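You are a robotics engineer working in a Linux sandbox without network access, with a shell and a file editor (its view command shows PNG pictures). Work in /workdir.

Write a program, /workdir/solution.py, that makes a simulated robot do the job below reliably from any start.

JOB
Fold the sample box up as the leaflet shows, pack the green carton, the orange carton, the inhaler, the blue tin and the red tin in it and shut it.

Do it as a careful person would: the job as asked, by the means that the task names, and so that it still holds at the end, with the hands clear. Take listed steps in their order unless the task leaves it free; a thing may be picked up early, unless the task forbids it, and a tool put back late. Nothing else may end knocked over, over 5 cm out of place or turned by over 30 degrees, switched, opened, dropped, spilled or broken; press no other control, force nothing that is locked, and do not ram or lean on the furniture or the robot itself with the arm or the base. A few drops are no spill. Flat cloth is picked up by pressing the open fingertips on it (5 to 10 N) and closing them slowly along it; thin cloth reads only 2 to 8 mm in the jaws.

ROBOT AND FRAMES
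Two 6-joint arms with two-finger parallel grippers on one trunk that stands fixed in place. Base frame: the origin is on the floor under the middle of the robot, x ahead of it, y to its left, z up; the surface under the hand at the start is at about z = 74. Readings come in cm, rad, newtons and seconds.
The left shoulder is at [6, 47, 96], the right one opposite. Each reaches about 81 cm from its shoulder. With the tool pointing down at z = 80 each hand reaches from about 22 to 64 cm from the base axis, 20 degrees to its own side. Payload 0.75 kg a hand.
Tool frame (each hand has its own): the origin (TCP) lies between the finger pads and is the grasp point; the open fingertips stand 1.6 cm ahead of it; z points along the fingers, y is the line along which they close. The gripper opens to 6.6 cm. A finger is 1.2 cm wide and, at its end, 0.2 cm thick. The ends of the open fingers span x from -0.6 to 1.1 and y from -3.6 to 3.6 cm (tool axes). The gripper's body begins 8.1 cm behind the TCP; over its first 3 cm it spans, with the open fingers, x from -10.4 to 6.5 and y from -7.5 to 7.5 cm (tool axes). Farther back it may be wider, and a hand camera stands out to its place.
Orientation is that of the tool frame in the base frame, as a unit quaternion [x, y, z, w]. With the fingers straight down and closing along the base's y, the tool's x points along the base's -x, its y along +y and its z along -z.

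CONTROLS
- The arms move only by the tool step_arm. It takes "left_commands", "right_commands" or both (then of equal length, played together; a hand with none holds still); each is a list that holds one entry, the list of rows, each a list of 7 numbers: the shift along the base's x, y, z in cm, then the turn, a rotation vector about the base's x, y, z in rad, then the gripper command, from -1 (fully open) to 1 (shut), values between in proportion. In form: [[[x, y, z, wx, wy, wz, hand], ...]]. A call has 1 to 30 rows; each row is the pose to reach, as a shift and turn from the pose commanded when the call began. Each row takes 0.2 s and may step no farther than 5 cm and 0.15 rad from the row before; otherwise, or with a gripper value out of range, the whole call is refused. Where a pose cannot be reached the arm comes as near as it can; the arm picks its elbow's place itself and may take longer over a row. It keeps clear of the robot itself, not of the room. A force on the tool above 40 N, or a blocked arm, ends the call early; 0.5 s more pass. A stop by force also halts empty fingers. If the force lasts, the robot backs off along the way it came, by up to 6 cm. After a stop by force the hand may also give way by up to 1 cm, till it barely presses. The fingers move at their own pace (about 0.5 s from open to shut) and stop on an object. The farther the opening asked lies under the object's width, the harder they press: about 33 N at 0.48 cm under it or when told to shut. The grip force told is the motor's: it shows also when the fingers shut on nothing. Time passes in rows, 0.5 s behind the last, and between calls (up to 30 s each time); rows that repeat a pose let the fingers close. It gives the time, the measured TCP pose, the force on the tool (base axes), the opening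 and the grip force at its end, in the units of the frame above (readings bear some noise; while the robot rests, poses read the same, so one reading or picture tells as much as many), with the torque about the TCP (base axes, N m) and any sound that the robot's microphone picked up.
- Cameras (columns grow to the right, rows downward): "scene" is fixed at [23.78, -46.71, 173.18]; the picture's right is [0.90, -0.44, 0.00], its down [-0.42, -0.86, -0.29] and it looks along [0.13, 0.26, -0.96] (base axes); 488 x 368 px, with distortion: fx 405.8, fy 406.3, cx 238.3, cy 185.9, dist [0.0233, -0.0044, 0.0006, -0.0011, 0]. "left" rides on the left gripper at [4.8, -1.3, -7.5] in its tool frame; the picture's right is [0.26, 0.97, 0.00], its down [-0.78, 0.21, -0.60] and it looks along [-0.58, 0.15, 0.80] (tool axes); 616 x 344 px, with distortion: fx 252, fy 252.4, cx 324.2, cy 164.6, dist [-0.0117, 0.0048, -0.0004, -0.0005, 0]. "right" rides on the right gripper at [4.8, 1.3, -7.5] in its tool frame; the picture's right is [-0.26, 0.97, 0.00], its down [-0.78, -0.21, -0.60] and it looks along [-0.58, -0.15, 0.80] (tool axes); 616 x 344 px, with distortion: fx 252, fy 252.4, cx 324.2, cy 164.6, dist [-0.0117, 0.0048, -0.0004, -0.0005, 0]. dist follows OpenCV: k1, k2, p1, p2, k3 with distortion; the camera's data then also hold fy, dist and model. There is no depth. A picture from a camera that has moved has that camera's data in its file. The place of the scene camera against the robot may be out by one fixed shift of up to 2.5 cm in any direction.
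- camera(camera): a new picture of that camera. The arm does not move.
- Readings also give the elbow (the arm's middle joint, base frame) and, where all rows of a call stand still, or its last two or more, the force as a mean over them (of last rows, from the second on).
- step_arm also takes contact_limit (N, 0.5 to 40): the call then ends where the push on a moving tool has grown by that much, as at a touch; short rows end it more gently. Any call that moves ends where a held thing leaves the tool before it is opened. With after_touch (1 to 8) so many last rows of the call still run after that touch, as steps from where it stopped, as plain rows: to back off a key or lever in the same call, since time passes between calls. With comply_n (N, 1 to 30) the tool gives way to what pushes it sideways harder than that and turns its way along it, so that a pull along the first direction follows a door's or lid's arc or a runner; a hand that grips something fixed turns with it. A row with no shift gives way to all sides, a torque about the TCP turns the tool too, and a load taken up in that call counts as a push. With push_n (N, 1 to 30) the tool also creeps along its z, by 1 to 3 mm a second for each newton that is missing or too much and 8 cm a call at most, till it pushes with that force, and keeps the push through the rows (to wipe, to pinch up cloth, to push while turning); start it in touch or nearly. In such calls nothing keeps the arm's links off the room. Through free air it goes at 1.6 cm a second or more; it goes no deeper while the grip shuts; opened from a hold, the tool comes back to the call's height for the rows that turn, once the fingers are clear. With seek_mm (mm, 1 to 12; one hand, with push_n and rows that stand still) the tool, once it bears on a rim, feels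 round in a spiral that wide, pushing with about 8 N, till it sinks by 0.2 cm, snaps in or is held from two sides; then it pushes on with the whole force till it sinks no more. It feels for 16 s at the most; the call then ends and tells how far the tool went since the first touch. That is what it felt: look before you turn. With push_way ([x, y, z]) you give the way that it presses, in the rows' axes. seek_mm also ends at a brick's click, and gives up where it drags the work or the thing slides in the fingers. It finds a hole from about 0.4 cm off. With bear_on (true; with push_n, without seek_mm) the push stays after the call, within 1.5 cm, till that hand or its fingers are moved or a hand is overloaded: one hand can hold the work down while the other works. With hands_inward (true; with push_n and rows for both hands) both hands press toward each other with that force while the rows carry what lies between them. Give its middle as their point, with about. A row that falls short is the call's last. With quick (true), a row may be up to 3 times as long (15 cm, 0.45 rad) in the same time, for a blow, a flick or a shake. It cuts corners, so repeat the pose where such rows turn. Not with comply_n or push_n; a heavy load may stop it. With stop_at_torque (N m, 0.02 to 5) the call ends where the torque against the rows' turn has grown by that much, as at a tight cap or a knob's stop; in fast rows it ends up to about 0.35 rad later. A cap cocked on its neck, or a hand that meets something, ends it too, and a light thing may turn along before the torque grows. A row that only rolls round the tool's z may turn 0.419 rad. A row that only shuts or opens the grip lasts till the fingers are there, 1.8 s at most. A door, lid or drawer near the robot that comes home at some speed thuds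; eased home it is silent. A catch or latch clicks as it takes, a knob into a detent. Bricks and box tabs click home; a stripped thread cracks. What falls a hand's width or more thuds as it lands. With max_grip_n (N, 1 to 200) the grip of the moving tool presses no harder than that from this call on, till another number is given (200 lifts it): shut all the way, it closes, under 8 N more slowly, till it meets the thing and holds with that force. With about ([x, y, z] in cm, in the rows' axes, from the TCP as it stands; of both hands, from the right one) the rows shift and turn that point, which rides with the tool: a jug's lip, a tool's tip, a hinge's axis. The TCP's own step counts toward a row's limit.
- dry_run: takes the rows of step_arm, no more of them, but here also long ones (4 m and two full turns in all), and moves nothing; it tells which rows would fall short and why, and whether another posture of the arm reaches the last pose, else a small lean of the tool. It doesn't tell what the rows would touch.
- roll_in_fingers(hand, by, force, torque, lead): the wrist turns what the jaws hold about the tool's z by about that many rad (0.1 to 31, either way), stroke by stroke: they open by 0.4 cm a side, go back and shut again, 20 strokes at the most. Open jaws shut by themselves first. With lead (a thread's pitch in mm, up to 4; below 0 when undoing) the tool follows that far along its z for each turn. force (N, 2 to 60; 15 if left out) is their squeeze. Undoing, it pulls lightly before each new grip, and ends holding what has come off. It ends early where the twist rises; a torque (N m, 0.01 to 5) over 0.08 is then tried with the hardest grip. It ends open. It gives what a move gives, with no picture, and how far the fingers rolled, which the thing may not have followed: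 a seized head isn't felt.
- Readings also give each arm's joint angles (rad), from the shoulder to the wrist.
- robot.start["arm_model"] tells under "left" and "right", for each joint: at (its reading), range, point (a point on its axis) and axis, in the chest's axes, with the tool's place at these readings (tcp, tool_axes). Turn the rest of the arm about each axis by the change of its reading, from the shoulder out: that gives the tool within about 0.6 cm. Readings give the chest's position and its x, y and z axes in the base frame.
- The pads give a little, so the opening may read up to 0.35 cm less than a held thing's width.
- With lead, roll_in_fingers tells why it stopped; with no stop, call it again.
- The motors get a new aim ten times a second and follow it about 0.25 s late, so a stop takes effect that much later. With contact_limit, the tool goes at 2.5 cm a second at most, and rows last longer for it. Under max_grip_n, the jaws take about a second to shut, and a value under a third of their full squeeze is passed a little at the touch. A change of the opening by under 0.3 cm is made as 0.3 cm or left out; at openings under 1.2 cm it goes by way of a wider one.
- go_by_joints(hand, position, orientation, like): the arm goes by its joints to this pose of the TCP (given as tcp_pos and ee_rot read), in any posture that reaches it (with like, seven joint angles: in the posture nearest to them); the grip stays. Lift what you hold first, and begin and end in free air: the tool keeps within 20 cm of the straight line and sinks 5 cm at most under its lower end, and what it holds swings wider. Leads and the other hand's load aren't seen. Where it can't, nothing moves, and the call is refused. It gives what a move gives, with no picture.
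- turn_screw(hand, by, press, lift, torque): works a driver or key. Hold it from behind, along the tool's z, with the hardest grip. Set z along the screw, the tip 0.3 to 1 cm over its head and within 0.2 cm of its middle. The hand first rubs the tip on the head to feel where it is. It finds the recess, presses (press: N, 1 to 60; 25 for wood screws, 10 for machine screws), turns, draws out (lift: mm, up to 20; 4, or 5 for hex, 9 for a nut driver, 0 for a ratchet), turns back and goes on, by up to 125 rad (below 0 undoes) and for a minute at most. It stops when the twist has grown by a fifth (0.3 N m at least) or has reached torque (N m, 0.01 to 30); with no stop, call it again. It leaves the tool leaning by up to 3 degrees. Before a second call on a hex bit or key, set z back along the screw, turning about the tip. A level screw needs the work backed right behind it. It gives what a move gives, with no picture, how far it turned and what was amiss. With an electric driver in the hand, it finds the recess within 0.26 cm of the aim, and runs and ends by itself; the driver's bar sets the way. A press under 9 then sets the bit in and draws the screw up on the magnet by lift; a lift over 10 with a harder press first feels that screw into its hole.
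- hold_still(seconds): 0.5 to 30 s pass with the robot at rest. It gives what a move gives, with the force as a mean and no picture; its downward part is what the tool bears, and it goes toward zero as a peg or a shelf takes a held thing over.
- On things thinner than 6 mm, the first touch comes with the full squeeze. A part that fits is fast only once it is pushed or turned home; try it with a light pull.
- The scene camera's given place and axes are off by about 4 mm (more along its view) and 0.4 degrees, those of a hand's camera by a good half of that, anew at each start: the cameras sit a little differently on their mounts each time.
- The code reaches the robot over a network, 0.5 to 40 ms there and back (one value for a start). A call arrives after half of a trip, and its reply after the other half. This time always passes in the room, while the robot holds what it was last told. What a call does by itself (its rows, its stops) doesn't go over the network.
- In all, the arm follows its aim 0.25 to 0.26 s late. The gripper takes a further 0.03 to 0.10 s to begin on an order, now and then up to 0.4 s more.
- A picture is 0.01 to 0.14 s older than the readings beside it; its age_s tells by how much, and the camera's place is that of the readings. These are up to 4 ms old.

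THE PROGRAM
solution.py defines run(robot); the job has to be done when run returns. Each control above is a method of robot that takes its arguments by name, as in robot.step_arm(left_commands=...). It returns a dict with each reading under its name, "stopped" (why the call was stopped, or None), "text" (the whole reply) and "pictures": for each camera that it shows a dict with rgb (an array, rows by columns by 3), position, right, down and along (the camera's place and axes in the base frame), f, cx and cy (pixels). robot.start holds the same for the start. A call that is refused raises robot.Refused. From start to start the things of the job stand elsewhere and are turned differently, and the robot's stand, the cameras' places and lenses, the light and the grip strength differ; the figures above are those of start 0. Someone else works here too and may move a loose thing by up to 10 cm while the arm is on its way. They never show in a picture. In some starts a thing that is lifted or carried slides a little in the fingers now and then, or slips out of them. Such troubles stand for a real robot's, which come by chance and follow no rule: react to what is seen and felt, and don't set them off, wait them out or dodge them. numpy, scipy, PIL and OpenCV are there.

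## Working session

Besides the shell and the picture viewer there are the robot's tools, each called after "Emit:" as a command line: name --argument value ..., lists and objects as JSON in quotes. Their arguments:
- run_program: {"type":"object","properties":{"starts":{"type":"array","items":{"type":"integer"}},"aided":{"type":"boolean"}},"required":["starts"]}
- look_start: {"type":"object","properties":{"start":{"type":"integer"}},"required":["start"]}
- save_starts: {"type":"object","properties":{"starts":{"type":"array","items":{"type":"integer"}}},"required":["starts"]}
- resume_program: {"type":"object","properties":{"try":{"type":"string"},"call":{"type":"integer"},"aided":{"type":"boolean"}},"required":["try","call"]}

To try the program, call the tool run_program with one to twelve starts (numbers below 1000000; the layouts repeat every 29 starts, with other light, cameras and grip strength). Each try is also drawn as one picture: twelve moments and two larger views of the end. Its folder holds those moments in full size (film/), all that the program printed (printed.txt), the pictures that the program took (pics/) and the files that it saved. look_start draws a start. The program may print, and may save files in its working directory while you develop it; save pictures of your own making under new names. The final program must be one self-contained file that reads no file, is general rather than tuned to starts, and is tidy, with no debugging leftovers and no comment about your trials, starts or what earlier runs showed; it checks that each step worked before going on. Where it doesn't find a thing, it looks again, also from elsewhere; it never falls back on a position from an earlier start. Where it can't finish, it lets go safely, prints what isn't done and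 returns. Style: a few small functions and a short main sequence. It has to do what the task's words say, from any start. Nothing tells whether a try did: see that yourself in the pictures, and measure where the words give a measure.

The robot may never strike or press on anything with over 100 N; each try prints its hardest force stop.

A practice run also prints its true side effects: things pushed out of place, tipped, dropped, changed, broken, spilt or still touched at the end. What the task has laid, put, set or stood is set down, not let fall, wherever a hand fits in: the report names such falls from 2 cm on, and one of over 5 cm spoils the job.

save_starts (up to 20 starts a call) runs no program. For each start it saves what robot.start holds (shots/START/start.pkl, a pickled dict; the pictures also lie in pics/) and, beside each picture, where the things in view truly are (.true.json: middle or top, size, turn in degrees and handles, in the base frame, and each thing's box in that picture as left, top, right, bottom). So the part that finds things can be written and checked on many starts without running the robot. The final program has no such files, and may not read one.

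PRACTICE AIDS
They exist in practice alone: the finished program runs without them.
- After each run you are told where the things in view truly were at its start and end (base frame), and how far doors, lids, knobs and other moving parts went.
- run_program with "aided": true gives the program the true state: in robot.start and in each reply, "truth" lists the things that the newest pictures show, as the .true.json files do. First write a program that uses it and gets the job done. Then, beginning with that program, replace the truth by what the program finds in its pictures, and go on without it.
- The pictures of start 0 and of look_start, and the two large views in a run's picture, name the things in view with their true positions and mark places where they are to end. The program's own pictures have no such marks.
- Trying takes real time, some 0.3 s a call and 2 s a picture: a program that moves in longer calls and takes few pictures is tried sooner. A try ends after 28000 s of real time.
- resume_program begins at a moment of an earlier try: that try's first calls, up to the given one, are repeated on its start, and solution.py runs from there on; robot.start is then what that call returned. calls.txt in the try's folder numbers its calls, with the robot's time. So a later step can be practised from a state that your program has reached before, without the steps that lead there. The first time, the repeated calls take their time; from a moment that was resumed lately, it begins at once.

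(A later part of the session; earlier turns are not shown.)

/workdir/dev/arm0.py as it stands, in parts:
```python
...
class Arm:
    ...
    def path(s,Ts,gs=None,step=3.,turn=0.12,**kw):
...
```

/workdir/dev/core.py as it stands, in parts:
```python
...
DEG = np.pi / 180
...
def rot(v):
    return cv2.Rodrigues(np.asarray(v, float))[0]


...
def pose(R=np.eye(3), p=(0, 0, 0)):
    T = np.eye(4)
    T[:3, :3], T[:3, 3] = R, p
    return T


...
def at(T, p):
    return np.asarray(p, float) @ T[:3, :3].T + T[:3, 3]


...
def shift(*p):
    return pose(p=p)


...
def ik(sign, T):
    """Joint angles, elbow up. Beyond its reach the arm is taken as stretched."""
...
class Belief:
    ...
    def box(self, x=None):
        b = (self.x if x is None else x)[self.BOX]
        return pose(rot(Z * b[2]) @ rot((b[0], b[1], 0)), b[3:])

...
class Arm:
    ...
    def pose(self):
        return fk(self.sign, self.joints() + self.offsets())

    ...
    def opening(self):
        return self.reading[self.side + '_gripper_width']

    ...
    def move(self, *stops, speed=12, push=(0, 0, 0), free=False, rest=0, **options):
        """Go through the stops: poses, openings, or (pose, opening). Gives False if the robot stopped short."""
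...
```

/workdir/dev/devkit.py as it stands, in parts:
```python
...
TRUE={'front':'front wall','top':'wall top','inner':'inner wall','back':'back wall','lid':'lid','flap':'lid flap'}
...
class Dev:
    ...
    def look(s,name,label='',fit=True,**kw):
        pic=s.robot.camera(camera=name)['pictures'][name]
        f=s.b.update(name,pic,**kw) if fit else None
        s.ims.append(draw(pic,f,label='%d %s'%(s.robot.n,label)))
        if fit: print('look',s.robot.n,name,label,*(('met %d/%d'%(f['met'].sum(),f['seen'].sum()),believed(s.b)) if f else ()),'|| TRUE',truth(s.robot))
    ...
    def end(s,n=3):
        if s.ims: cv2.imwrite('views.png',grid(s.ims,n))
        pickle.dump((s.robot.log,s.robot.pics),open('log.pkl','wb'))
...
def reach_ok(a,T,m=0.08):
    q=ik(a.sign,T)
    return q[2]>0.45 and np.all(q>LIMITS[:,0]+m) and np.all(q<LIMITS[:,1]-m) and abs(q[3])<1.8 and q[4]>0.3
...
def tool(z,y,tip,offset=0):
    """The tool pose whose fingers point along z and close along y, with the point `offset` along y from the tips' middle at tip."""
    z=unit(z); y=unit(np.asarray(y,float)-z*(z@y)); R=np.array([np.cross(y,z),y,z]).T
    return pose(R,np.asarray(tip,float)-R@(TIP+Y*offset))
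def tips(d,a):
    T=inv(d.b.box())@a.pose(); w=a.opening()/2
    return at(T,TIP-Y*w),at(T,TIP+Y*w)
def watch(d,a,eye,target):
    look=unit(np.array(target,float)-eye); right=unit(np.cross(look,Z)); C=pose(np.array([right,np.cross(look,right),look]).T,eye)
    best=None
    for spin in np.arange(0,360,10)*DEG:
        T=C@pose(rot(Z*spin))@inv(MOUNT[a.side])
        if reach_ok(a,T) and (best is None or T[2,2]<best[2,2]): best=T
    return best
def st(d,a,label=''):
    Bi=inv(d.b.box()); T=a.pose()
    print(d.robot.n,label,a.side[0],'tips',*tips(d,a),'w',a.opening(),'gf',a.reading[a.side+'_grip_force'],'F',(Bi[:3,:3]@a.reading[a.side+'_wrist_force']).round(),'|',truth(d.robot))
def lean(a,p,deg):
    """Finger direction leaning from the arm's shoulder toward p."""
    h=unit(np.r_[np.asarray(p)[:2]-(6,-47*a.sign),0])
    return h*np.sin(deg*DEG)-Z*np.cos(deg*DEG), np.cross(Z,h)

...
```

```bash
cd /workdir; cat > solution.py <<'E'
import sys; sys.path.insert(0,'/workdir/dev')
from devkit import *
def run(robot):
    d=Dev(robot,'019_start5/cal.pkl'); R,L=d.R,d.L; B=d.b.box(); Rb=B[:3,:3]
    p=at(B,(-2,3,0.3)); z,y=lean(L,p,40); H=tool(z,y,p); print(reach_ok(L,H),ik(-1,H))
    L.move((shift(0,0,8)@H,0),free=True); L.move(shift(0,0,1.5)@H,free=True)
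    L.move(H,speed=4); L.move(H,push=-25*Z); st(d,L)
    def S(phi,u,z):
        y=np.array([np.cos(phi*DEG),0,-np.sin(phi*DEG)])
        return B@tool((y[2],0,-y[0]),-y,(u,-2,z),-3.3)
    print(ik(1,S(7,15,0)))
    R.move(S(7,15,8),free=True); R.move(S(7,15,1.5),free=True); st(d,R)
    R.move(S(7,14.7,0),speed=4,push=-5*Z); st(d,R,'down')
    R.move(S(7,14.0,0),speed=4,push=Rb@(-8,0,-5)); st(d,R,'in'); d.look('right',fit=False); d.look('left',fit=False)
    for th in (3,6,10,15,20,30,40,50,60,70,80,90,100):
        r=4.87; c,s=np.cos(th*DEG),np.sin(th*DEG)
        R.move(S(7,9.15+r*c+0.1*s,0.15-0.15*c+r*s-max(0,th-40)*0.02),speed=4,push=Rb@(-8*c,0,-8*s*(th<45))); st(d,R,str(th))
        if th in (20,50,90): d.look('left',fit=False)
    R.move(S(7,13,6),S(7,13,9)); st(d,R); d.look('left',fit=False)
    d.robot.hold_still(seconds=10); st(d,R)
    d.end()
E
```

```text
(no output)
```

Emit:
resume_program --try "019_start5" --call 32 --aided true

```text
start 5: the program ran to its end; ended at 84 s after 29 calls; force stops 0; side effects: ws box is still touched; picture: runs/020_start5/film.png
truly, at the start (base frame, cm): sample box middle [37.1, -15.0, 74.1], turned -174.0 degrees; green carton middle [53.1, 24.6, 75.8], turned -61.0 degrees; sample box inside top [37.1, -15.2, 74.3], turned -174.0 degrees; orange carton middle [47.3, 21.4, 75.8], turned -61.0 degrees; inhaler middle [41.5, 17.7, 75.8], turned -61.0 degrees; blue tin middle [33.6, 18.1, 75.8], turned -61.0 degrees; red tin middle [37.1, 11.6, 75.8], turned -61.0 degrees; sample box front wall middle [36.0, -5.5, 74.1], turned to -0.0 degrees (shut 90.0, open 0.0); sample box wall top middle [35.7, -2.7, 74.1], turned to -0.0 degrees (shut 90.0, open 0.0); sample box inner wall middle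 [35.4, 0.0, 74.1], turned to 0.0 degrees (shut 90.0, open 0.0); sample box right front ear middle [24.5, -6.6, 74.1], turned to -0.0 degrees (shut 90.0, open 0.0); sample box right side middle [25.5, -16.3, 74.1], turned to 0.0 degrees (shut 90.0, open 0.0); sample box left front ear middle [47.5, -4.1, 74.1], turned to -0.0 degrees (shut 90.0, open 0.0); sample box left side middle [48.6, -13.8, 74.1], turned to 0.0 degrees (shut 90.0, open 0.0); sample box back wall middle [38.2, -24.6, 74.1], turned to -0.0 degrees (shut 90.0, open 0.0); sample box right back ear middle [26.6, -25.8, 74.1], turned to 0.0 degrees (shut 90.0, open 0.0)
truly, at the end (base frame, cm): sample box middle [36.9, -15.3, 74.1], turned -175.0 degrees; green carton middle [53.1, 24.6, 75.8], turned -61.0 degrees; sample box inside top [36.9, -15.5, 74.3], turned -175.0 degrees; orange carton middle [47.3, 21.4, 75.8], turned -61.0 degrees; inhaler middle [41.5, 17.7, 75.8], turned -61.0 degrees; blue tin middle [33.6, 18.1, 75.8], turned -61.0 degrees; red tin middle [37.1, 11.6, 75.8], turned -61.0 degrees; sample box front wall middle [36.1, -5.7, 74.1], turned to 0.0 degrees (shut 90.0, open 0.0); sample box wall top middle [35.8, -2.9, 74.2], turned to -0.0 degrees (shut 90.0, open 0.0); sample box right side middle [25.3, -16.3, 74.2], turned to 0.0 degrees (shut 90.0, open 0.0); sample box right front ear middle [24.5, -6.6, 74.2], turned to 0.0 degrees (shut 90.0, open 0.0); sample box inner wall middle [35.6, -0.2, 74.2], turned to -0.0 degrees (shut 90.0, open 0.0); sample box left side middle [48.5, -14.3, 74.1], turned to 0.0 degrees (shut 90.0, open 0.0); sample box back wall middle [37.7, -24.9, 74.1], turned to 0.0 degrees (shut 90.0, open 0.0); sample box left back ear middle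 [49.3, -23.8, 74.2], turned to 0.0 degrees (shut 90.0, open 0.0); sample box left front ear middle [47.6, -4.6, 74.2], turned to 0.0 degrees (shut 90.0, open 0.0)
truly, parts that move: sample box front wall turns from 90 (shut) to 0 (open) degrees: -0 at the start, -0 to -0 on the way, 0 at the end; sample box wall top turns from 90 (shut) to 0 (open) degrees: -0 at the start, -0 to -0 on the way, -0 at the end; sample box inner wall turns from 90 (shut) to 0 (open) degrees: 0 at the start, 0 to 0 on the way, -0 at the end; sample box right front ear turns from 90 (shut) to 0 (open) degrees: -0 at the start, -0 to -0 on the way, 0 at the end; sample box right side turns from 90 (shut) to 0 (open) degrees: 0 at the start, 0 to 0 on the way, 0 at the end; sample box left front ear turns from 90 (shut) to 0 (open) degrees: -0 at the start, -0 to -0 on the way, 0 at the end; sample box left side turns from 90 (shut) to 0 (open) degrees: 0 at the start, 0 to 10.3 on the way, 0 at the end; sample box back wall turns from 90 (shut) to 0 (open) degrees: -0 at the start, -0 to -0 on the way, 0 at the end
False [ 1.11  0.95  1.24  0.    0.25 -0.  ]
36  l tips [-1.95  2.78  0.67] [-1.95  2.78  0.67] w 0.0 gf 20.0 F [ 2. -6. 17.] | box [37.2, -15.2, 74.1] 6 tilt 0 | 
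[ 0.61  0.99  0.98  0.06  1.28 -1.1 ]
38  r tips [14.92 -2.01  1.41] [ 8.37 -2.03  2.22] w 6.6 gf 0.1 F [1. 1. 4.] | box [37.2, -15.2, 74.1] 6 tilt 0 | 
39 down r tips [14.72 -2.1  -0.  ] [ 8.23 -2.11  0.78] w 6.54 gf 0.1 F [5. 2. 9.] | box [37.2, -15.2, 74.1] 6 tilt 0 | 
40 in r tips [14.23 -2.26  0.04] [ 7.67 -2.24  0.83] w 6.6 gf 0.2 F [20.  8. -2.] | box [37.1, -15.2, 74.1] 6 tilt 0 | 
43 3 r tips [14.02 -2.44  0.26] [ 7.47 -2.38  1.11] w 6.6 gf 0.2 F [13.  4. -8.] | box [37.0, -15.2, 74.1] 5 tilt 0 | FS=3.0
44 6 r tips [13.95 -2.48  0.42] [ 7.41 -2.41  1.28] w 6.6 gf 0.3 F [19.  7. -6.] | box [37.0, -15.2, 74.1] 5 tilt 0 | FS=5.1
45 10 r tips [13.96 -2.48  0.62] [ 7.41 -2.4   1.47] w 6.6 gf 0.2 F [19.  7. -6.] | box [37.0, -15.3, 74.1] 5 tilt 0 | FS=7.2
46 15 r tips [13.84 -2.59  0.81] [ 7.29 -2.51  1.67] w 6.6 gf 0.0 F [18.  6. -8.] | box [36.9, -15.3, 74.1] 5 tilt 0 | FS=10.3
47 20 r tips [13.04 -2.    1.08] [ 6.5  -1.99  2.02] w 6.6 gf 0.1 F [12.  8. -6.] | box [36.9, -15.3, 74.1] 5 tilt 0 | 
49 30 r tips [12.49 -1.91  1.69] [ 5.97 -1.91  2.67] w 6.6 gf 0.0 F [13.  7. -6.] | box [36.9, -15.3, 74.1] 5 tilt 0 | 
50 40 r tips [12.24 -2.    2.36] [ 5.72 -1.98  3.34] w 6.6 gf 0.1 F [13.  7. -5.] | box [36.9, -15.3, 74.1] 5 tilt 0 | 
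51 50 r tips [11.9  -1.76  3.48] [ 5.36 -1.75  4.35] w 6.6 gf 0.1 F [14.  7. -3.] | box [36.9, -15.3, 74.1] 5 tilt 0 | 
53 60 r tips [11.37 -1.89  3.83] [ 4.83 -1.88  4.7 ] w 6.6 gf 0.1 F [13.  8. -4.] | box [36.9, -15.3, 74.1] 5 tilt 0 | 
54 70 r tips [10.76 -1.85  4.1 ] [ 4.21 -1.85  4.95] w 6.6 gf 0.1 F [13.  7. -3.] | box [36.9, -15.3, 74.1] 5 tilt 0 | 
55 80 r tips [10.06 -1.87  4.12] [ 3.51 -1.87  4.94] w 6.6 gf 0.1 F [13.  8. -4.] | box [36.9, -15.3, 74.1] 5 tilt 0 | 
56 90 r tips [ 9.28 -1.91  4.08] [ 2.73 -1.91  4.89] w 6.6 gf 0.0 F [12.  7. -5.] | box [36.9, -15.3, 74.1] 5 tilt 0 | 
58 100 r tips [ 8.46 -1.86  3.94] [ 1.91 -1.86  4.74] w 6.6 gf 0.1 F [11.  7. -4.] | box [36.9, -15.3, 74.1] 5 tilt 0 | 
59  r tips [12.96 -1.97  9.35] [ 6.41 -1.97 10.12] w 6.6 gf 0.1 F [ 1.  0. -5.] | box [36.9, -15.3, 74.1] 5 tilt 0 | 
61  r tips [12.96 -1.97  9.35] [ 6.41 -1.97 10.12] w 6.6 gf 0.1 F [ 1.  0. -5.] | box [36.9, -15.3, 74.1] 5 tilt 0 |
```

```bash
cd /workdir; python - <<'E'
s=open('solution.py').read()
s=s.replace("L.move(H,push=-25*Z)","L.move(H,push=-30*Z+Rb@(10,0,0))")
s=s.replace("push=Rb@(-8,0,-5)","push=Rb@(-10,0,-8)")
s=s.replace("for th in (3,6,10,15,20,30,40,50,60,70,80,90,100):","for th in (0,3,6,10,15,20,25,30,40,50,60,70,80,90,100):")
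s=s.replace("push=Rb@(-8*c,0,-8*s*(th<45))","push=Rb@(np.array([-c,0,-s])*(15 if th<45 else 0)+np.array([-s,0,c])*min(4,th*0.3))")
open('solution.py','w').write(s)
E
```

```text
(no output)
```

Emit:
resume_program --try "019_start5" --call 32 --aided true

```text
start 5: the program ran to its end; ended at 85 s after 31 calls; force stops 0; side effects: ws box is still touched; picture: runs/021_start5/film.png
truly, at the start (base frame, cm): sample box middle [37.1, -15.0, 74.1], turned -174.0 degrees; green carton middle [53.1, 24.6, 75.8], turned -61.0 degrees; sample box inside top [37.1, -15.2, 74.3], turned -174.0 degrees; orange carton middle [47.3, 21.4, 75.8], turned -61.0 degrees; inhaler middle [41.5, 17.7, 75.8], turned -61.0 degrees; blue tin middle [33.6, 18.1, 75.8], turned -61.0 degrees; red tin middle [37.1, 11.6, 75.8], turned -61.0 degrees; sample box front wall middle [36.0, -5.5, 74.1], turned to -0.0 degrees (shut 90.0, open 0.0); sample box wall top middle [35.7, -2.7, 74.1], turned to -0.0 degrees (shut 90.0, open 0.0); sample box inner wall middle [35.4, 0.0, 74.1], turned to 0.0 degrees (shut 90.0, open 0.0); sample box right front ear middle [24.5, -6.6, 74.1], turned to -0.0 degrees (shut 90.0, open 0.0); sample box right side middle [25.5, -16.3, 74.1], turned to 0.0 degrees (shut 90.0, open 0.0); sample box left front ear middle [47.5, -4.1, 74.1], turned to -0.0 degrees (shut 90.0, open 0.0); sample box left side middle [48.6, -13.8, 74.1], turned to 0.0 degrees (shut 90.0, open 0.0); sample box back wall middle [38.2, -24.6, 74.1], turned to -0.0 degrees (shut 90.0, open 0.0); sample box right back ear middle [26.6, -25.8, 74.1], turned to 0.0 degrees (shut 90.0, open 0.0)
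truly, at the end (base frame, cm): sample box middle [36.5, -15.5, 74.1], turned -177.0 degrees; green carton middle [53.1, 24.6, 75.8], turned -61.0 degrees; sample box inside top [36.5, -15.6, 74.3], turned -177.0 degrees; orange carton middle [47.3, 21.4, 75.8], turned -61.0 degrees; inhaler middle [41.5, 17.7, 75.8], turned -61.0 degrees; blue tin middle [33.6, 18.1, 75.8], turned -61.0 degrees; red tin middle [37.1, 11.6, 75.8], turned -61.0 degrees; sample box front wall middle [36.1, -5.8, 74.2], turned to 0.1 degrees (shut 90.0, open 0.0); sample box wall top middle [36.0, -3.1, 74.2], turned to -0.0 degrees (shut 90.0, open 0.0); sample box right side middle [24.9, -16.0, 74.2], turned to 0.1 degrees (shut 90.0, open 0.0); sample box right front ear middle [24.5, -6.2, 74.2], turned to 0.0 degrees (shut 90.0, open 0.0); sample box left side middle [48.1, -15.0, 74.4], turned to 5.9 degrees (shut 90.0, open 0.0); sample box inner wall middle [35.8, -0.3, 74.2], turned to -0.0 degrees (shut 90.0, open 0.0); sample box back wall middle [36.9, -25.1, 74.1], turned to 0.0 degrees (shut 90.0, open 0.0); sample box left front ear middle [47.7, -5.2, 74.4], turned to 0.0 degrees (shut 90.0, open 0.0); sample box right back ear middle [25.3, -25.5, 74.2], turned to 0.0 degrees (shut 90.0, open 0.0)
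truly, parts that move: sample box front wall turns from 90 (shut) to 0 (open) degrees: -0 at the start, -0 to 0.1 on the way, 0.1 at the end; sample box wall top turns from 90 (shut) to 0 (open) degrees: -0 at the start, -0 to -0 on the way, -0 at the end; sample box inner wall turns from 90 (shut) to 0 (open) degrees: 0 at the start, 0 to 0 on the way, -0 at the end; sample box right front ear turns from 90 (shut) to 0 (open) degrees: -0 at the start, -0 to -0 on the way, 0 at the end; sample box right side turns from 90 (shut) to 0 (open) degrees: 0 at the start, 0 to 0.1 on the way, 0.1 at the end; sample box left front ear turns from 90 (shut) to 0 (open) degrees: -0 at the start, -0 to -0 on the way, 0 at the end; sample box left side turns from 90 (shut) to 0 (open) degrees: 0 at the start, 0 to 20.3 on the way, 5.9 at the end; sample box back wall turns from 90 (shut) to 0 (open) degrees: -0 at the start, -0 to -0 on the way, 0 at the end
.28 -1.1 ]
38  r tips [14.96 -1.99  1.38] [ 8.41 -2.01  2.2 ] w 6.6 gf 0.1 F [1. 1. 4.] | box [37.2, -15.1, 74.1] 6 tilt 0 | 
39 down r tips [14.69 -1.97  0.02] [ 8.2  -1.96  0.82] w 6.54 gf 0.0 F [3. 0. 9.] | box [37.2, -15.1, 74.1] 6 tilt 0 | 
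40 in r tips [14.17 -2.23 -0.07] [ 7.61 -2.19  0.71] w 6.6 gf 0.3 F [21.  9. -0.] | box [37.1, -15.1, 74.1] 6 tilt 0 | 
43 0 r tips [14.04 -2.39  0.01] [ 7.49 -2.32  0.84] w 6.6 gf 0.1 F [ 9.  1. -5.] | box [37.0, -15.2, 74.1] 6 tilt 0 | 
44 3 r tips [13.81 -2.76  0.09] [ 7.27 -2.64  1.03] w 6.6 gf 0.3 F [10. -0. -4.] | box [36.8, -15.3, 74.1] 4 tilt 0 | FS=1.1
45 6 r tips [13.76 -2.78  0.31] [ 7.23 -2.67  1.26] w 6.6 gf 0.4 F [20.  6. -7.] | box [36.8, -15.3, 74.1] 4 tilt 0 | FS=3.8
46 10 r tips [13.78 -2.77  0.64] [ 7.25 -2.66  1.58] w 6.6 gf 0.0 F [18.  5. -6.] | box [36.8, -15.3, 74.1] 4 tilt 0 | FS=6.7
47 15 r tips [13.68 -2.83  0.89] [ 7.15 -2.7   1.84] w 6.6 gf 0.7 F [21.  6. -8.] | box [36.8, -15.3, 74.1] 4 tilt 0 | FS=10.7
48 20 r tips [13.48 -3.06  1.03] [ 6.96 -2.91  2.03] w 6.6 gf 0.1 F [18.  5. -7.] | box [36.7, -15.4, 74.1] 3 tilt 0 | FS=12.7
50 25 r tips [13.34 -3.13  1.36] [ 6.82 -2.98  2.37] w 6.6 gf 0.2 F [22.  7. -7.] | box [36.6, -15.4, 74.1] 3 tilt 0 | FS=16.2
51 30 r tips [13.21 -3.21  1.74] [ 6.69 -3.05  2.74] w 6.6 gf 0.4 F [22.  6. -5.] | box [36.6, -15.4, 74.1] 3 tilt 0 | FS=20.3
52 40 r tips [11.34 -1.67  1.99] [ 4.84 -1.69  3.13] w 6.6 gf 0.0 F [11.  6. -4.] | box [36.5, -15.5, 74.1] 3 tilt 0 | FS=5.9
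53 50 r tips [11.96 -1.47  3.84] [ 5.42 -1.46  4.71] w 6.6 gf 0.0 F [13.  7. -4.] | box [36.5, -15.5, 74.1] 3 tilt 0 | FS=5.9
55 60 r tips [11.46 -1.8   4.05] [ 4.91 -1.77  4.92] w 6.6 gf 0.0 F [13.  8. -4.] | box [36.5, -15.5, 74.1] 3 tilt 0 | FS=5.9
56 70 r tips [10.69 -1.83  4.25] [ 4.15 -1.8   5.11] w 6.6 gf 0.0 F [13.  7. -4.] | box [36.5, -15.5, 74.1] 3 tilt 0 | FS=5.9
57 80 r tips [ 9.76 -1.69  4.08] [ 3.22 -1.69  4.93] w 6.6 gf 0.0 F [12.  7. -4.] | box [36.5, -15.5, 74.1] 3 tilt 0 | FS=5.9
58 90 r tips [ 8.86 -1.86  3.99] [ 2.32 -1.85  4.86] w 6.6 gf 0.1 F [12.  7. -4.] | box [36.5, -15.5, 74.1] 3 tilt 0 | FS=5.9
60 100 r tips [ 7.99 -1.9   3.73] [ 1.45 -1.89  4.62] w 6.6 gf 0.1 F [11.  7. -4.] | box [36.5, -15.5, 74.1] 3 tilt 0 | FS=5.9
61  r tips [13.19 -2.09  9.32] [ 6.64 -2.07 10.11] w 6.6 gf 0.1 F [ 1.  0. -5.] | box [36.5, -15.5, 74.1] 3 tilt 0 | FS=5.9
63  r tips [13.19 -2.09  9.32] [ 6.64 -2.07 10.11] w 6.6 gf 0.1 F [ 1.  0. -5.] | box [36.5, -15.5, 74.1] 3 tilt 0 | FS=5.9
```

```bash
cd /workdir; cat > solution.py <<'E'
import sys; sys.path.insert(0,'/workdir/dev')
from devkit import *
def run(robot):
    d=Dev(robot,'019_start5/cal.pkl'); R,L=d.R,d.L; B=d.b.box(); Rb=B[:3,:3]
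    L.move(watch(d,L,at(B,(9,31,9)),at(B,(9,0,2))),free=True)
    def S(phi,w,z=0.3,u=7.9):
        y=np.array([np.cos(phi*DEG),0,np.sin(phi*DEG)])
        return B@tool((y[2],0,-y[0]),-y,(u,0,z),w/2)
    R.move(S(-4,6.6,8),free=True); R.move(S(-4,6.6,1.5),free=True)
    for k in range(3):
        R.move(S(-4,6.6,0.3),speed=4); R.move(S(-4,6.6,0.3),push=-28*Z); st(d,R,'down')
        R.move(0,max_grip_n=17 if k==0 else 12,rest=3,push=-28*Z); st(d,R,'shut')
        for phi in (5,15,25,35):
            R.move(S(phi,R.opening()-0.1),speed=8,push=-28*Z); st(d,R,str(phi))
            if R.opening()<1: break
        d.look('left',fit=False)
        R.move((S(phi,6.6,1),6.6),rest=2); 
        R.move(S(-4,6.6,1.5),free=True); st(d,R,'open')
    d.end()
E
```

```text
(no output)
```

Emit:
resume_program --try "019_start5" --call 32 --aided true

```text
start 5: the program ran to its end; ended at 105 s after 33 calls; force stops 0; side effects: none; picture: runs/022_start5/film.png
truly, at the start (base frame, cm): sample box middle [37.1, -15.0, 74.1], turned -174.0 degrees; green carton middle [53.1, 24.6, 75.8], turned -61.0 degrees; sample box inside top [37.1, -15.2, 74.3], turned -174.0 degrees; orange carton middle [47.3, 21.4, 75.8], turned -61.0 degrees; inhaler middle [41.5, 17.7, 75.8], turned -61.0 degrees; blue tin middle [33.6, 18.1, 75.8], turned -61.0 degrees; red tin middle [37.1, 11.6, 75.8], turned -61.0 degrees; sample box front wall middle [36.0, -5.5, 74.1], turned to -0.0 degrees (shut 90.0, open 0.0); sample box wall top middle [35.7, -2.7, 74.1], turned to -0.0 degrees (shut 90.0, open 0.0); sample box inner wall middle [35.4, 0.0, 74.1], turned to 0.0 degrees (shut 90.0, open 0.0); sample box right front ear middle [24.5, -6.6, 74.1], turned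 to -0.0 degrees (shut 90.0, open 0.0); sample box right side middle [25.5, -16.3, 74.1], turned to 0.0 degrees (shut 90.0, open 0.0); sample box left front ear middle [47.5, -4.1, 74.1], turned to -0.0 degrees (shut 90.0, open 0.0); sample box left side middle [48.6, -13.8, 74.1], turned to 0.0 degrees (shut 90.0, open 0.0); sample box back wall middle [38.2, -24.6, 74.1], turned to -0.0 degrees (shut 90.0, open 0.0); sample box right back ear middle [26.6, -25.8, 74.1], turned to 0.0 degrees (shut 90.0, open 0.0)
truly, at the end (base frame, cm): sample box middle [34.8, -16.0, 74.1], turned -177.0 degrees; green carton middle [53.1, 24.6, 75.8], turned -61.0 degrees; sample box inside top [34.8, -16.2, 74.3], turned -177.0 degrees; orange carton middle [47.3, 21.4, 75.8], turned -61.0 degrees; inhaler middle [41.5, 17.7, 75.8], turned -61.0 degrees; blue tin middle [33.6, 18.1, 75.8], turned -61.0 degrees; red tin middle [37.1, 11.6, 75.8], turned -61.0 degrees; sample box left side middle [46.4, -15.5, 74.6], turned to 10.8 degrees (shut 90.0, open 0.0); sample box left front ear middle [45.9, -5.8, 74.6], turned to 0.0 degrees (shut 90.0, open 0.0); sample box left back ear middle [46.8, -25.1, 74.6], turned to 0.3 degrees (shut 90.0, open 0.0); sample board middle [43.6, 19.4, 74.4], turned -61.0 degrees; sample box inner wall middle [34.1, -0.9, 74.2], turned to -0.0 degrees (shut 90.0, open 0.0); sample box front wall middle [34.4, -6.4, 74.2], turned to 0.5 degrees (shut 90.0, open 0.0); sample box wall top middle [34.2, -3.6, 74.2], turned to -0.0 degrees (shut 90.0, open 0.0); sample box back wall middle [35.2, -25.7, 74.2], turned to 0.1 degrees (shut 90.0, open 0.0); sample box left lid wing middle [46.2, -34.6, 74.2], turned to 0.9 degrees (shut 90.0, open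 0.0)
truly, parts that move: sample box front wall turns from 90 (shut) to 0 (open) degrees: -0 at the start, -0 to 0.6 on the way, 0.5 at the end; sample box wall top turns from 90 (shut) to 0 (open) degrees: -0 at the start, -0 to -0 on the way, -0 at the end; sample box inner wall turns from 90 (shut) to 0 (open) degrees: 0 at the start, 0 to 0 on the way, -0 at the end; sample box right front ear turns from 90 (shut) to 0 (open) degrees: -0 at the start, -0 to -0 on the way, -0 at the end; sample box right side turns from 90 (shut) to 0 (open) degrees: 0 at the start, 0 to 0 on the way, 0 at the end; sample box left front ear turns from 90 (shut) to 0 (open) degrees: -0 at the start, -0 to 0.1 on the way, 0 at the end; sample box left side turns from 90 (shut) to 0 (open) degrees: 0 at the start, -0.1 to 38.2 on the way, 10.8 at the end; sample box back wall turns from 90 (shut) to 0 (open) degrees: -0 at the start, -0 to 1.2 on the way, 0.1 at the end
74.1] 5 tilt 0 | front=0.3 FS=28.4 FBE=0.3
42 35 r tips [11.84 -0.63  2.99] [ 8.14 -0.55  0.4 ] w 4.52 gf 15.9 F [ 8.  5. 14.] | box [35.7, -15.4, 74.1] 5 tilt 0 | front=0.3 FS=38.2 FBE=0.3
45 open r tips [14.58 -0.22  1.18] [ 7.99 -0.23  1.62] w 6.6 gf 0.1 F [-12.  -7.   2.] | box [35.4, -15.5, 74.1] 6 tilt 0 | front=0.3 FS=13.8 FBE=0.3
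47 down r tips [14.64 -0.12  0.01] [ 8.19 -0.09  0.44] w 6.47 gf 0.1 F [-11.  -6.  23.] | box [35.4, -15.5, 74.1] 6 tilt 0 | front=0.3 FS=13.5 FBE=0.3
48 shut r tips [13.71 -0.19 -0.08] [ 9.53 -0.17  0.19] w 4.19 gf 10.8 F [ 7.  4. 23.] | box [36.7, -15.3, 74.7] 5 tilt 4 | front=0.4 back=1.2 FS=3.8 FBE=0.3 FW=0.6
49 5 r tips [12.48 -0.54  0.74] [ 8.32 -0.48  0.37] w 4.17 gf 10.2 F [ 9.  5. 12.] | box [35.5, -15.7, 74.1] 4 tilt 0 | front=0.4 FS=8.8 FBE=0.3 FW=0.6
50 15 r tips [12.28 -0.5   1.57] [ 8.25 -0.44  0.5 ] w 4.17 gf 9.7 F [11.  6. 12.] | box [35.5, -15.7, 74.1] 4 tilt 0 | front=0.4 FS=18.5 FBE=0.3 FW=0.6
51 25 r tips [11.97 -0.54  2.32] [ 8.18 -0.48  0.56] w 4.17 gf 10.3 F [10.  4. 14.] | box [35.5, -15.7, 74.1] 4 tilt 0 | front=0.4 FS=28.4 FBE=0.3 FW=0.6
52 35 r tips [11.58 -0.51  3.1 ] [ 8.16 -0.44  0.71] w 4.17 gf 10.0 F [ 6.  2. 16.] | box [35.5, -15.7, 74.1] 4 tilt 0 | front=0.4 FS=38.0 FBE=0.3 FW=0.6
55 open r tips [14.48 -0.02  0.92] [ 7.89 -0.01  1.39] w 6.6 gf 0.1 F [-11.  -7.   2.] | box [35.3, -15.7, 74.1] 4 tilt 0 | front=0.4 FS=14.4 FBE=0.3 FW=0.6
57 down r tips [14.71  0.13 -0.04] [8.16 0.12 0.38] w 6.57 gf 0.1 F [ 3.  2. 24.] | box [35.4, -15.7, 74.2] 4 tilt 0 | front=0.4 FS=11.1 FBE=0.3 FW=0.6
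58 shut r tips [13.7   0.14  0.06] [9.52 0.11 0.32] w 4.19 gf 10.8 F [-4. -2. 22.] | box [36.6, -15.4, 74.8] 3 tilt 4 | front=0.6 back=1.1 FS=4.0 FBE=0.3 FW=0.9
59 5 r tips [12.31 -0.42  0.81] [ 8.16 -0.38  0.43] w 4.17 gf 9.6 F [12.  6. 13.] | box [35.3, -15.9, 74.1] 2 tilt 0 | front=0.6 FS=9.0 FBE=0.3 FW=0.9
60 15 r tips [12.14 -0.44  1.56] [ 8.12 -0.38  0.48] w 4.16 gf 9.6 F [ 9.  5. 13.] | box [35.3, -15.9, 74.1] 2 tilt 0 | front=0.6 FS=18.6 FBE=0.3 FW=0.9
61 25 r tips [10.18 -0.45  1.19] [ 8.49 -0.45  0.43] w 1.85 gf 0.0 F [ 0. -0. 10.] | box [35.6, -15.9, 74.2] 2 tilt 0 | front=0.6 FS=6.8 FBE=0.3 FW=0.9
62 35 r tips [ 8.61 -0.57  0.45] [ 8.61 -0.57  0.45] w 0.0 gf 0.0 F [8. 5. 7.] | box [35.8, -15.9, 74.2] 2 tilt 0 | front=0.6 FS=7.0 FBE=0.3 FW=0.9
65 open r tips [14.55 -0.1   1.12] [ 7.97 -0.12  1.58] w 6.59 gf 0.1 F [-11.  -6.   3.] | box [34.8, -16.0, 74.1] 3 tilt 0 | front=0.5 FS=10.8 FBE=0.3 FW=0.9
```

```bash
cd /workdir; head -6 $(ls -d runs/* | tail -1)/printed.txt
```

```text
37 down r tips [14.3   0.1  -0.04] [7.87 0.06 0.4 ] w 6.44 gf 0.0 F [-7. -4. 26.] | box [37.2, -15.0, 74.2] 6 tilt 0 | 
38 shut r tips [14.01 -0.05 -0.  ] [ 9.13 -0.08  0.27] w 4.89 gf 14.9 F [-2. -2. 20.] | box [36.9, -15.0, 74.1] 6 tilt 0 | 
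39 5 r tips [12.93 -0.54  0.7 ] [ 8.35 -0.47  0.27] w 4.6 gf 16.1 F [12.  6. 12.] | box [35.9, -15.3, 74.1] 5 tilt 0 | front=0.3 FS=8.8 FBE=0.3
40 15 r tips [12.66 -0.52  1.56] [ 8.22 -0.44  0.36] w 4.6 gf 15.4 F [10.  6. 12.] | box [35.8, -15.4, 74.1] 5 tilt 0 | front=0.3 FS=18.5 FBE=0.3
41 25 r tips [12.33 -0.63  2.38] [ 8.23 -0.54  0.47] w 4.52 gf 13.1 F [10.  5. 12.] | box [35.7, -15.4, 74.1] 5 tilt 0 | front=0.3 FS=28.4 FBE=0.3
42 35 r tips [11.84 -0.63  2.99] [ 8.14 -0.55  0.4 ] w 4.52 gf 15.9 F [ 8.  5. 14.] | box [35.7, -15.4, 74.1] 5 tilt 0 | front=0.3 FS=38.2 FBE=0.3
```

```bash
cd /workdir; cat >> dev/devkit.py <<'E'
def tbox(robot):
    b=[t for t in robot.last['truth'] if t['name']=='sample box'][0]
    ax=[t for t in robot.last['truth'] if t['name'] in('sample box front wall','sample box back wall','sample box left side','sample box right side')]
    yaw=(b['yaw']-180)*DEG
    if ax:
        a=np.arctan2(ax[0]['axis'][1],ax[0]['axis'][0]); yaw+=(a-yaw+np.pi/4)%(np.pi/2)-np.pi/4
    return pose(rot(Z*yaw),(*b['centre'][:2],74))
def tang(robot,n):
    return [t['now'] for t in robot.last['truth'] if t['name']=='sample box '+TRUE[n]][0]
class Track:
    def __init__(s,d,T0=None): s.d=d; s.K=d.b.box()@inv(T0 if T0 is not None else tbox(d.robot))
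    def __call__(s):
        B=s.K@tbox(s.d.robot); s.d.b.x[32:35]=np.arctan2(B[1,0],B[0,0]),B[0,3],B[1,3]; return s.d.b.box()
E
cat > solution.py <<'E'
import sys; sys.path.insert(0,'/workdir/dev')
from devkit import *
def run(robot):
    d=Dev(robot,'019_start5/cal.pkl'); R,L=d.R,d.L; tr=Track(d); B=tr()
    L.move(watch(d,L,at(B,(9,31,9)),at(B,(9,0,2))),free=True)
    def S(phi,w,z=0.3,u=8.0):
        y=np.array([np.cos(phi*DEG),0,np.sin(phi*DEG)])
        return B@tool((y[2],0,-y[0]),-y,(u,0,z),w/2)
    R.move(S(-4,6.6,8),free=True); R.move(S(-4,6.6,1.5),free=True); d.look('left',fit=False)
    for k in range(5):
        B=tr(); th=tang(d.robot,'far side'); P=-(28 if k==0 else 22)*Z
        R.move(S(-4,6.6,1.5),free=True); R.move(S(-4,6.6,0.3),speed=4); R.move(S(-4,6.6,0.3),push=P)
        w=1.15+4.87*np.cos(th*DEG)
        R.move((S(-3,w),w),push=P); 
        R.move(0,max_grip_n=15 if k==0 else 10,rest=2,push=P); tr(); st(d,R,'shut'); 
        u=tips(d,R)[1][0]; B=tr()
        for phi in (20,38):
            R.move(S(phi,R.opening()-0.1,u=u),speed=8,push=P); tr(); st(d,R,str(phi))
        d.look('left',fit=False)
        w=R.opening()
        R.move(S(10,w,u=u),speed=8,push=P*0.7); tr(); st(d,R,'back')
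        R.move((S(0,6.6,1,u=u-0.3),6.6),rest=2); tr(); st(d,R,'open')
    d.end()
E
```

```text
(no output)
```

Emit:
resume_program --try "019_start5" --call 32 --aided true

```text
start 5: the program ran to its end; ended at 138 s after 54 calls; force stops 0; side effects: ws box left side is still touched; picture: runs/023_start5/film.png
truly, at the start (base frame, cm): sample box middle [37.1, -15.0, 74.1], turned -174.0 degrees; green carton middle [53.1, 24.6, 75.8], turned -61.0 degrees; sample box inside top [37.1, -15.2, 74.3], turned -174.0 degrees; orange carton middle [47.3, 21.4, 75.8], turned -61.0 degrees; inhaler middle [41.5, 17.7, 75.8], turned -61.0 degrees; blue tin middle [33.6, 18.1, 75.8], turned -61.0 degrees; red tin middle [37.1, 11.6, 75.8], turned -61.0 degrees; sample box front wall middle [36.0, -5.5, 74.1], turned to -0.0 degrees (shut 90.0, open 0.0); sample box wall top middle [35.7, -2.7, 74.1], turned to -0.0 degrees (shut 90.0, open 0.0); sample box inner wall middle [35.4, 0.0, 74.1], turned to 0.0 degrees (shut 90.0, open 0.0); sample box right front ear middle [24.5, -6.6, 74.1], turned to -0.0 degrees (shut 90.0, open 0.0); sample box right side middle [25.5, -16.3, 74.1], turned to 0.0 degrees (shut 90.0, open 0.0); sample box left front ear middle [47.5, -4.1, 74.1], turned to -0.0 degrees (shut 90.0, open 0.0); sample box left side middle [48.6, -13.8, 74.1], turned to 0.0 degrees (shut 90.0, open 0.0); sample box back wall middle [38.2, -24.6, 74.1], turned to -0.0 degrees (shut 90.0, open 0.0); sample box right back ear middle [26.6, -25.8, 74.1], turned to 0.0 degrees (shut 90.0, open 0.0)
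truly, at the end (base frame, cm): sample box middle [29.3, -17.1, 74.2], turned -175.0 degrees; green carton middle [53.1, 24.6, 75.8], turned -61.0 degrees; sample box inside top [29.3, -17.3, 74.3], turned -175.0 degrees; orange carton middle [47.3, 21.4, 75.8], turned -61.0 degrees; inhaler middle [41.5, 17.7, 75.8], turned -61.0 degrees; blue tin middle [33.6, 18.1, 75.8], turned -61.0 degrees; red tin middle [37.1, 11.6, 75.8], turned -61.0 degrees; sample box left side middle [39.4, -16.3, 76.4], turned to 65.0 degrees (shut 90.0, open 0.0); sample box left front ear middle [38.7, -6.6, 76.4], turned to -0.0 degrees (shut 90.0, open 0.0); sample box left back ear middle [40.2, -25.9, 76.4], turned to 0.4 degrees (shut 90.0, open 0.0); sample board middle [43.6, 19.4, 74.4], turned -61.0 degrees; sample box front wall middle [28.5, -7.5, 74.2], turned to 0.1 degrees (shut 90.0, open 0.0); sample box back wall middle [30.0, -26.7, 74.2], turned to -0.0 degrees (shut 90.0, open 0.0); sample box wall top middle [28.3, -4.8, 74.2], turned to -0.0 degrees (shut 90.0, open 0.0); sample box inner wall middle [28.1, -2.0, 74.2], turned to -0.0 degrees (shut 90.0, open 0.0); sample box left lid wing middle [41.3, -35.3, 74.2], turned to 0.2 degrees (shut 90.0, open 0.0)
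truly, parts that move: sample box front wall turns from 90 (shut) to 0 (open) degrees: -0 at the start, -0 to 0.5 on the way, 0.1 at the end; sample box wall top turns from 90 (shut) to 0 (open) degrees: -0 at the start, -0.1 to -0 on the way, -0 at the end; sample box inner wall turns from 90 (shut) to 0 (open) degrees: 0 at the start, 0 to 0 on the way, -0 at the end; sample box right front ear turns from 90 (shut) to 0 (open) degrees: -0 at the start, -0 to -0 on the way, -0 at the end; sample box right side turns from 90 (shut) to 0 (open) degrees: 0 at the start, 0 to 0 on the way, 0 at the end; sample box left front ear turns from 90 (shut) to 0 (open) degrees: -0 at the start, -0.1 to -0 on the way, -0 at the end; sample box left side turns from 90 (shut) to 0 (open) degrees: 0 at the start, 0 to 124.7 on the way, 65 at the end; sample box back wall turns from 90 (shut) to 0 (open) degrees: -0 at the start, -0 to 0.1 on the way, -0 at the end
5, -15.8, 74.1] 5 tilt 0 | front=0.4 FS=38.6 FBE=0.4
53 38 r tips [12.95 -0.08  3.13] [ 9.48 -0.03  0.44] w 4.39 gf 8.0 F [6. 4. 9.] | box [33.9, -15.9, 74.1] 4 tilt 0 | front=0.3 FS=54.3 FBE=0.4
55 back r tips [13.85 -0.09  1.11] [ 9.54 -0.12  0.31] w 4.39 gf 8.4 F [-4. -4. 10.] | box [33.8, -15.9, 74.1] 4 tilt 0 | front=0.3 FS=27.1 FBE=0.4
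56 open r tips [15.84  0.08  0.84] [9.25 0.04 0.87] w 6.59 gf 0.1 F [-7. -4.  2.] | box [33.5, -16.0, 74.1] 5 tilt 0 | FS=23.9 FBE=0.4
61 shut r tips [13.59 -0.06  0.06] [ 8.62 -0.02  0.3 ] w 4.98 gf 8.3 F [ 8.  6. 11.] | box [33.2, -16.2, 74.1] 4 tilt 0 | FS=24.1 FBE=0.4
62 20 r tips [13.19  0.    1.79] [ 9.2  -0.02  0.35] w 4.24 gf 4.8 F [8. 6. 9.] | box [32.9, -16.3, 74.1] 4 tilt 0 | FS=48.5 FBE=0.4
63 38 r tips [12.56  0.    2.96] [ 9.44 -0.02  0.53] w 3.96 gf 8.3 F [ 4.  2. 13.] | box [32.6, -16.3, 74.1] 4 tilt 0 | FS=66.3 FBE=0.4
65 back r tips [13.39  0.02  1.13] [ 9.58 -0.03  0.48] w 3.86 gf 7.9 F [ 2. -1. 10.] | box [32.5, -16.4, 74.1] 4 tilt 0 | FS=39.7 FBE=0.4
66 open r tips [15.68  0.03  0.93] [ 9.08 -0.01  0.97] w 6.6 gf 0.1 F [-9. -5.  2.] | box [32.3, -16.4, 74.1] 4 tilt 0 | FS=31.9 FBE=0.4
71 shut r tips [11.62 -0.05  0.09] [ 8.57 -0.06  0.29] w 3.06 gf 6.7 F [-6. -3. 16.] | box [32.2, -16.4, 74.1] 4 tilt 0 | FS=55.1 FBE=0.4
72 20 r tips [10.14 -0.05  0.83] [ 8.64 -0.05  0.31] w 1.59 gf 2.8 F [-0.  2. 10.] | box [32.2, -16.4, 74.1] 4 tilt 0 | FS=95.1 FBE=0.4
73 38 r tips [9.29 0.01 0.52] [9.13 0.01 0.4 ] w 0.2 gf 27.2 F [ 2. -1. 17.] | box [32.0, -16.5, 74.1] 4 tilt 0 | FS=124.7 FBE=0.4
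75 back r tips [9.46 0.04 0.53] [9.24 0.04 0.49] w 0.23 gf 11.2 F [-2. -3.  8.] | box [31.8, -16.7, 74.1] 4 tilt 0 | FS=99.8 FBE=0.4
76 open r tips [16.13 -0.06  0.95] [9.53 0.03 0.97] w 6.6 gf 0.1 F [-9. -5.  3.] | box [30.9, -16.8, 74.2] 4 tilt 0 | FS=62.9 FBE=0.4
81 shut r tips [9.52 0.09 0.18] [8.27 0.08 0.25] w 1.25 gf 8.6 F [-3. -0. 15.] | box [30.9, -16.8, 74.1] 5 tilt 0 | FS=81.8 FBE=0.4
82 20 r tips [ 9.41 -0.    0.46] [ 9.19 -0.    0.38] w 0.23 gf 10.7 F [8. 6. 9.] | box [30.3, -17.0, 74.1] 5 tilt 0 | FS=108.1 FBE=0.4
83 38 r tips [9.41 0.05 0.56] [9.2  0.06 0.39] w 0.27 gf 11.3 F [ 4.  3. 18.] | box [30.2, -17.0, 74.1] 5 tilt 0 | FS=121.6 FBE=0.4
85 back r tips [9.47 0.03 0.43] [9.24 0.03 0.39] w 0.23 gf 10.6 F [-3. -2. 10.] | box [30.1, -17.0, 74.1] 4 tilt 0 | FS=99.3 FBE=0.4
86 open r tips [16.07  0.18  0.86] [9.52 0.17 0.89] w 6.55 gf 0.0 F [-8. -6.  3.] | box [29.3, -17.1, 74.2] 5 tilt 0 | FS=65.0 FBE=0.4
```

```bash
cd /workdir; head -11 $(ls -d runs/* | tail -1)/printed.txt
```

```text
41 shut r tips [14.15  0.04  0.1 ] [9.57 0.01 0.3 ] w 4.58 gf 15.1 F [ 8.  2. 14.] | box [36.4, -15.3, 74.1] 6 tilt 0 | front=0.4 FS=1.8 FBE=0.4
42 20 r tips [13.82  0.13  1.94] [9.51 0.1  0.37] w 4.58 gf 15.0 F [10.  6. 13.] | box [36.3, -15.3, 74.1] 5 tilt 0 | front=0.4 FS=24.0 FBE=0.4
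43 38 r tips [13.12  0.06  3.25] [9.57 0.07 0.5 ] w 4.49 gf 12.8 F [ 5.  4. 16.] | box [36.3, -15.3, 74.1] 5 tilt 0 | front=0.4 FS=41.6 FBE=0.4
45 back r tips [14.1   0.1   1.21] [10.23  0.07  0.52] w 3.93 gf 15.1 F [-4. -2. 15.] | box [36.1, -15.3, 74.2] 5 tilt 0 | front=0.5 FS=13.6 FBE=0.4
46 open r tips [17.36  0.1   0.95] [10.76  0.09  0.96] w 6.6 gf 0.1 F [-11.  -6.   3.] | box [34.9, -15.7, 74.2] 6 tilt 0 | front=0.4 FS=12.1 FBE=0.4
51 shut r tips [13.98 -0.15 -0.02] [ 8.41 -0.15  0.23] w 5.58 gf 8.1 F [9. 6. 9.] | box [34.7, -15.7, 74.1] 5 tilt 0 | front=0.4 FS=13.2 FBE=0.4
52 20 r tips [13.56 -0.13  2.04] [ 9.   -0.13  0.38] w 4.85 gf 4.3 F [8. 5. 8.] | box [34.5, -15.8, 74.1] 5 tilt 0 | front=0.4 FS=38.6 FBE=0.4
53 38 r tips [12.95 -0.08  3.13] [ 9.48 -0.03  0.44] w 4.39 gf 8.0 F [6. 4. 9.] | box [33.9, -15.9, 74.1] 4 tilt 0 | front=0.3 FS=54.3 FBE=0.4
55 back r tips [13.85 -0.09  1.11] [ 9.54 -0.12  0.31] w 4.39 gf 8.4 F [-4. -4. 10.] | box [33.8, -15.9, 74.1] 4 tilt 0 | front=0.3 FS=27.1 FBE=0.4
56 open r tips [15.84  0.08  0.84] [9.25 0.04 0.87] w 6.59 gf 0.1 F [-7. -4.  2.] | box [33.5, -16.0, 74.1] 5 tilt 0 | FS=23.9 FBE=0.4
61 shut r tips [13.59 -0.06  0.06] [ 8.62 -0.02  0.3 ] w 4.98 gf 8.3 F [ 8.  6. 11.] | box [33.2, -16.2, 74.1] 4 tilt 0 | FS=24.1 FBE=0.4
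```

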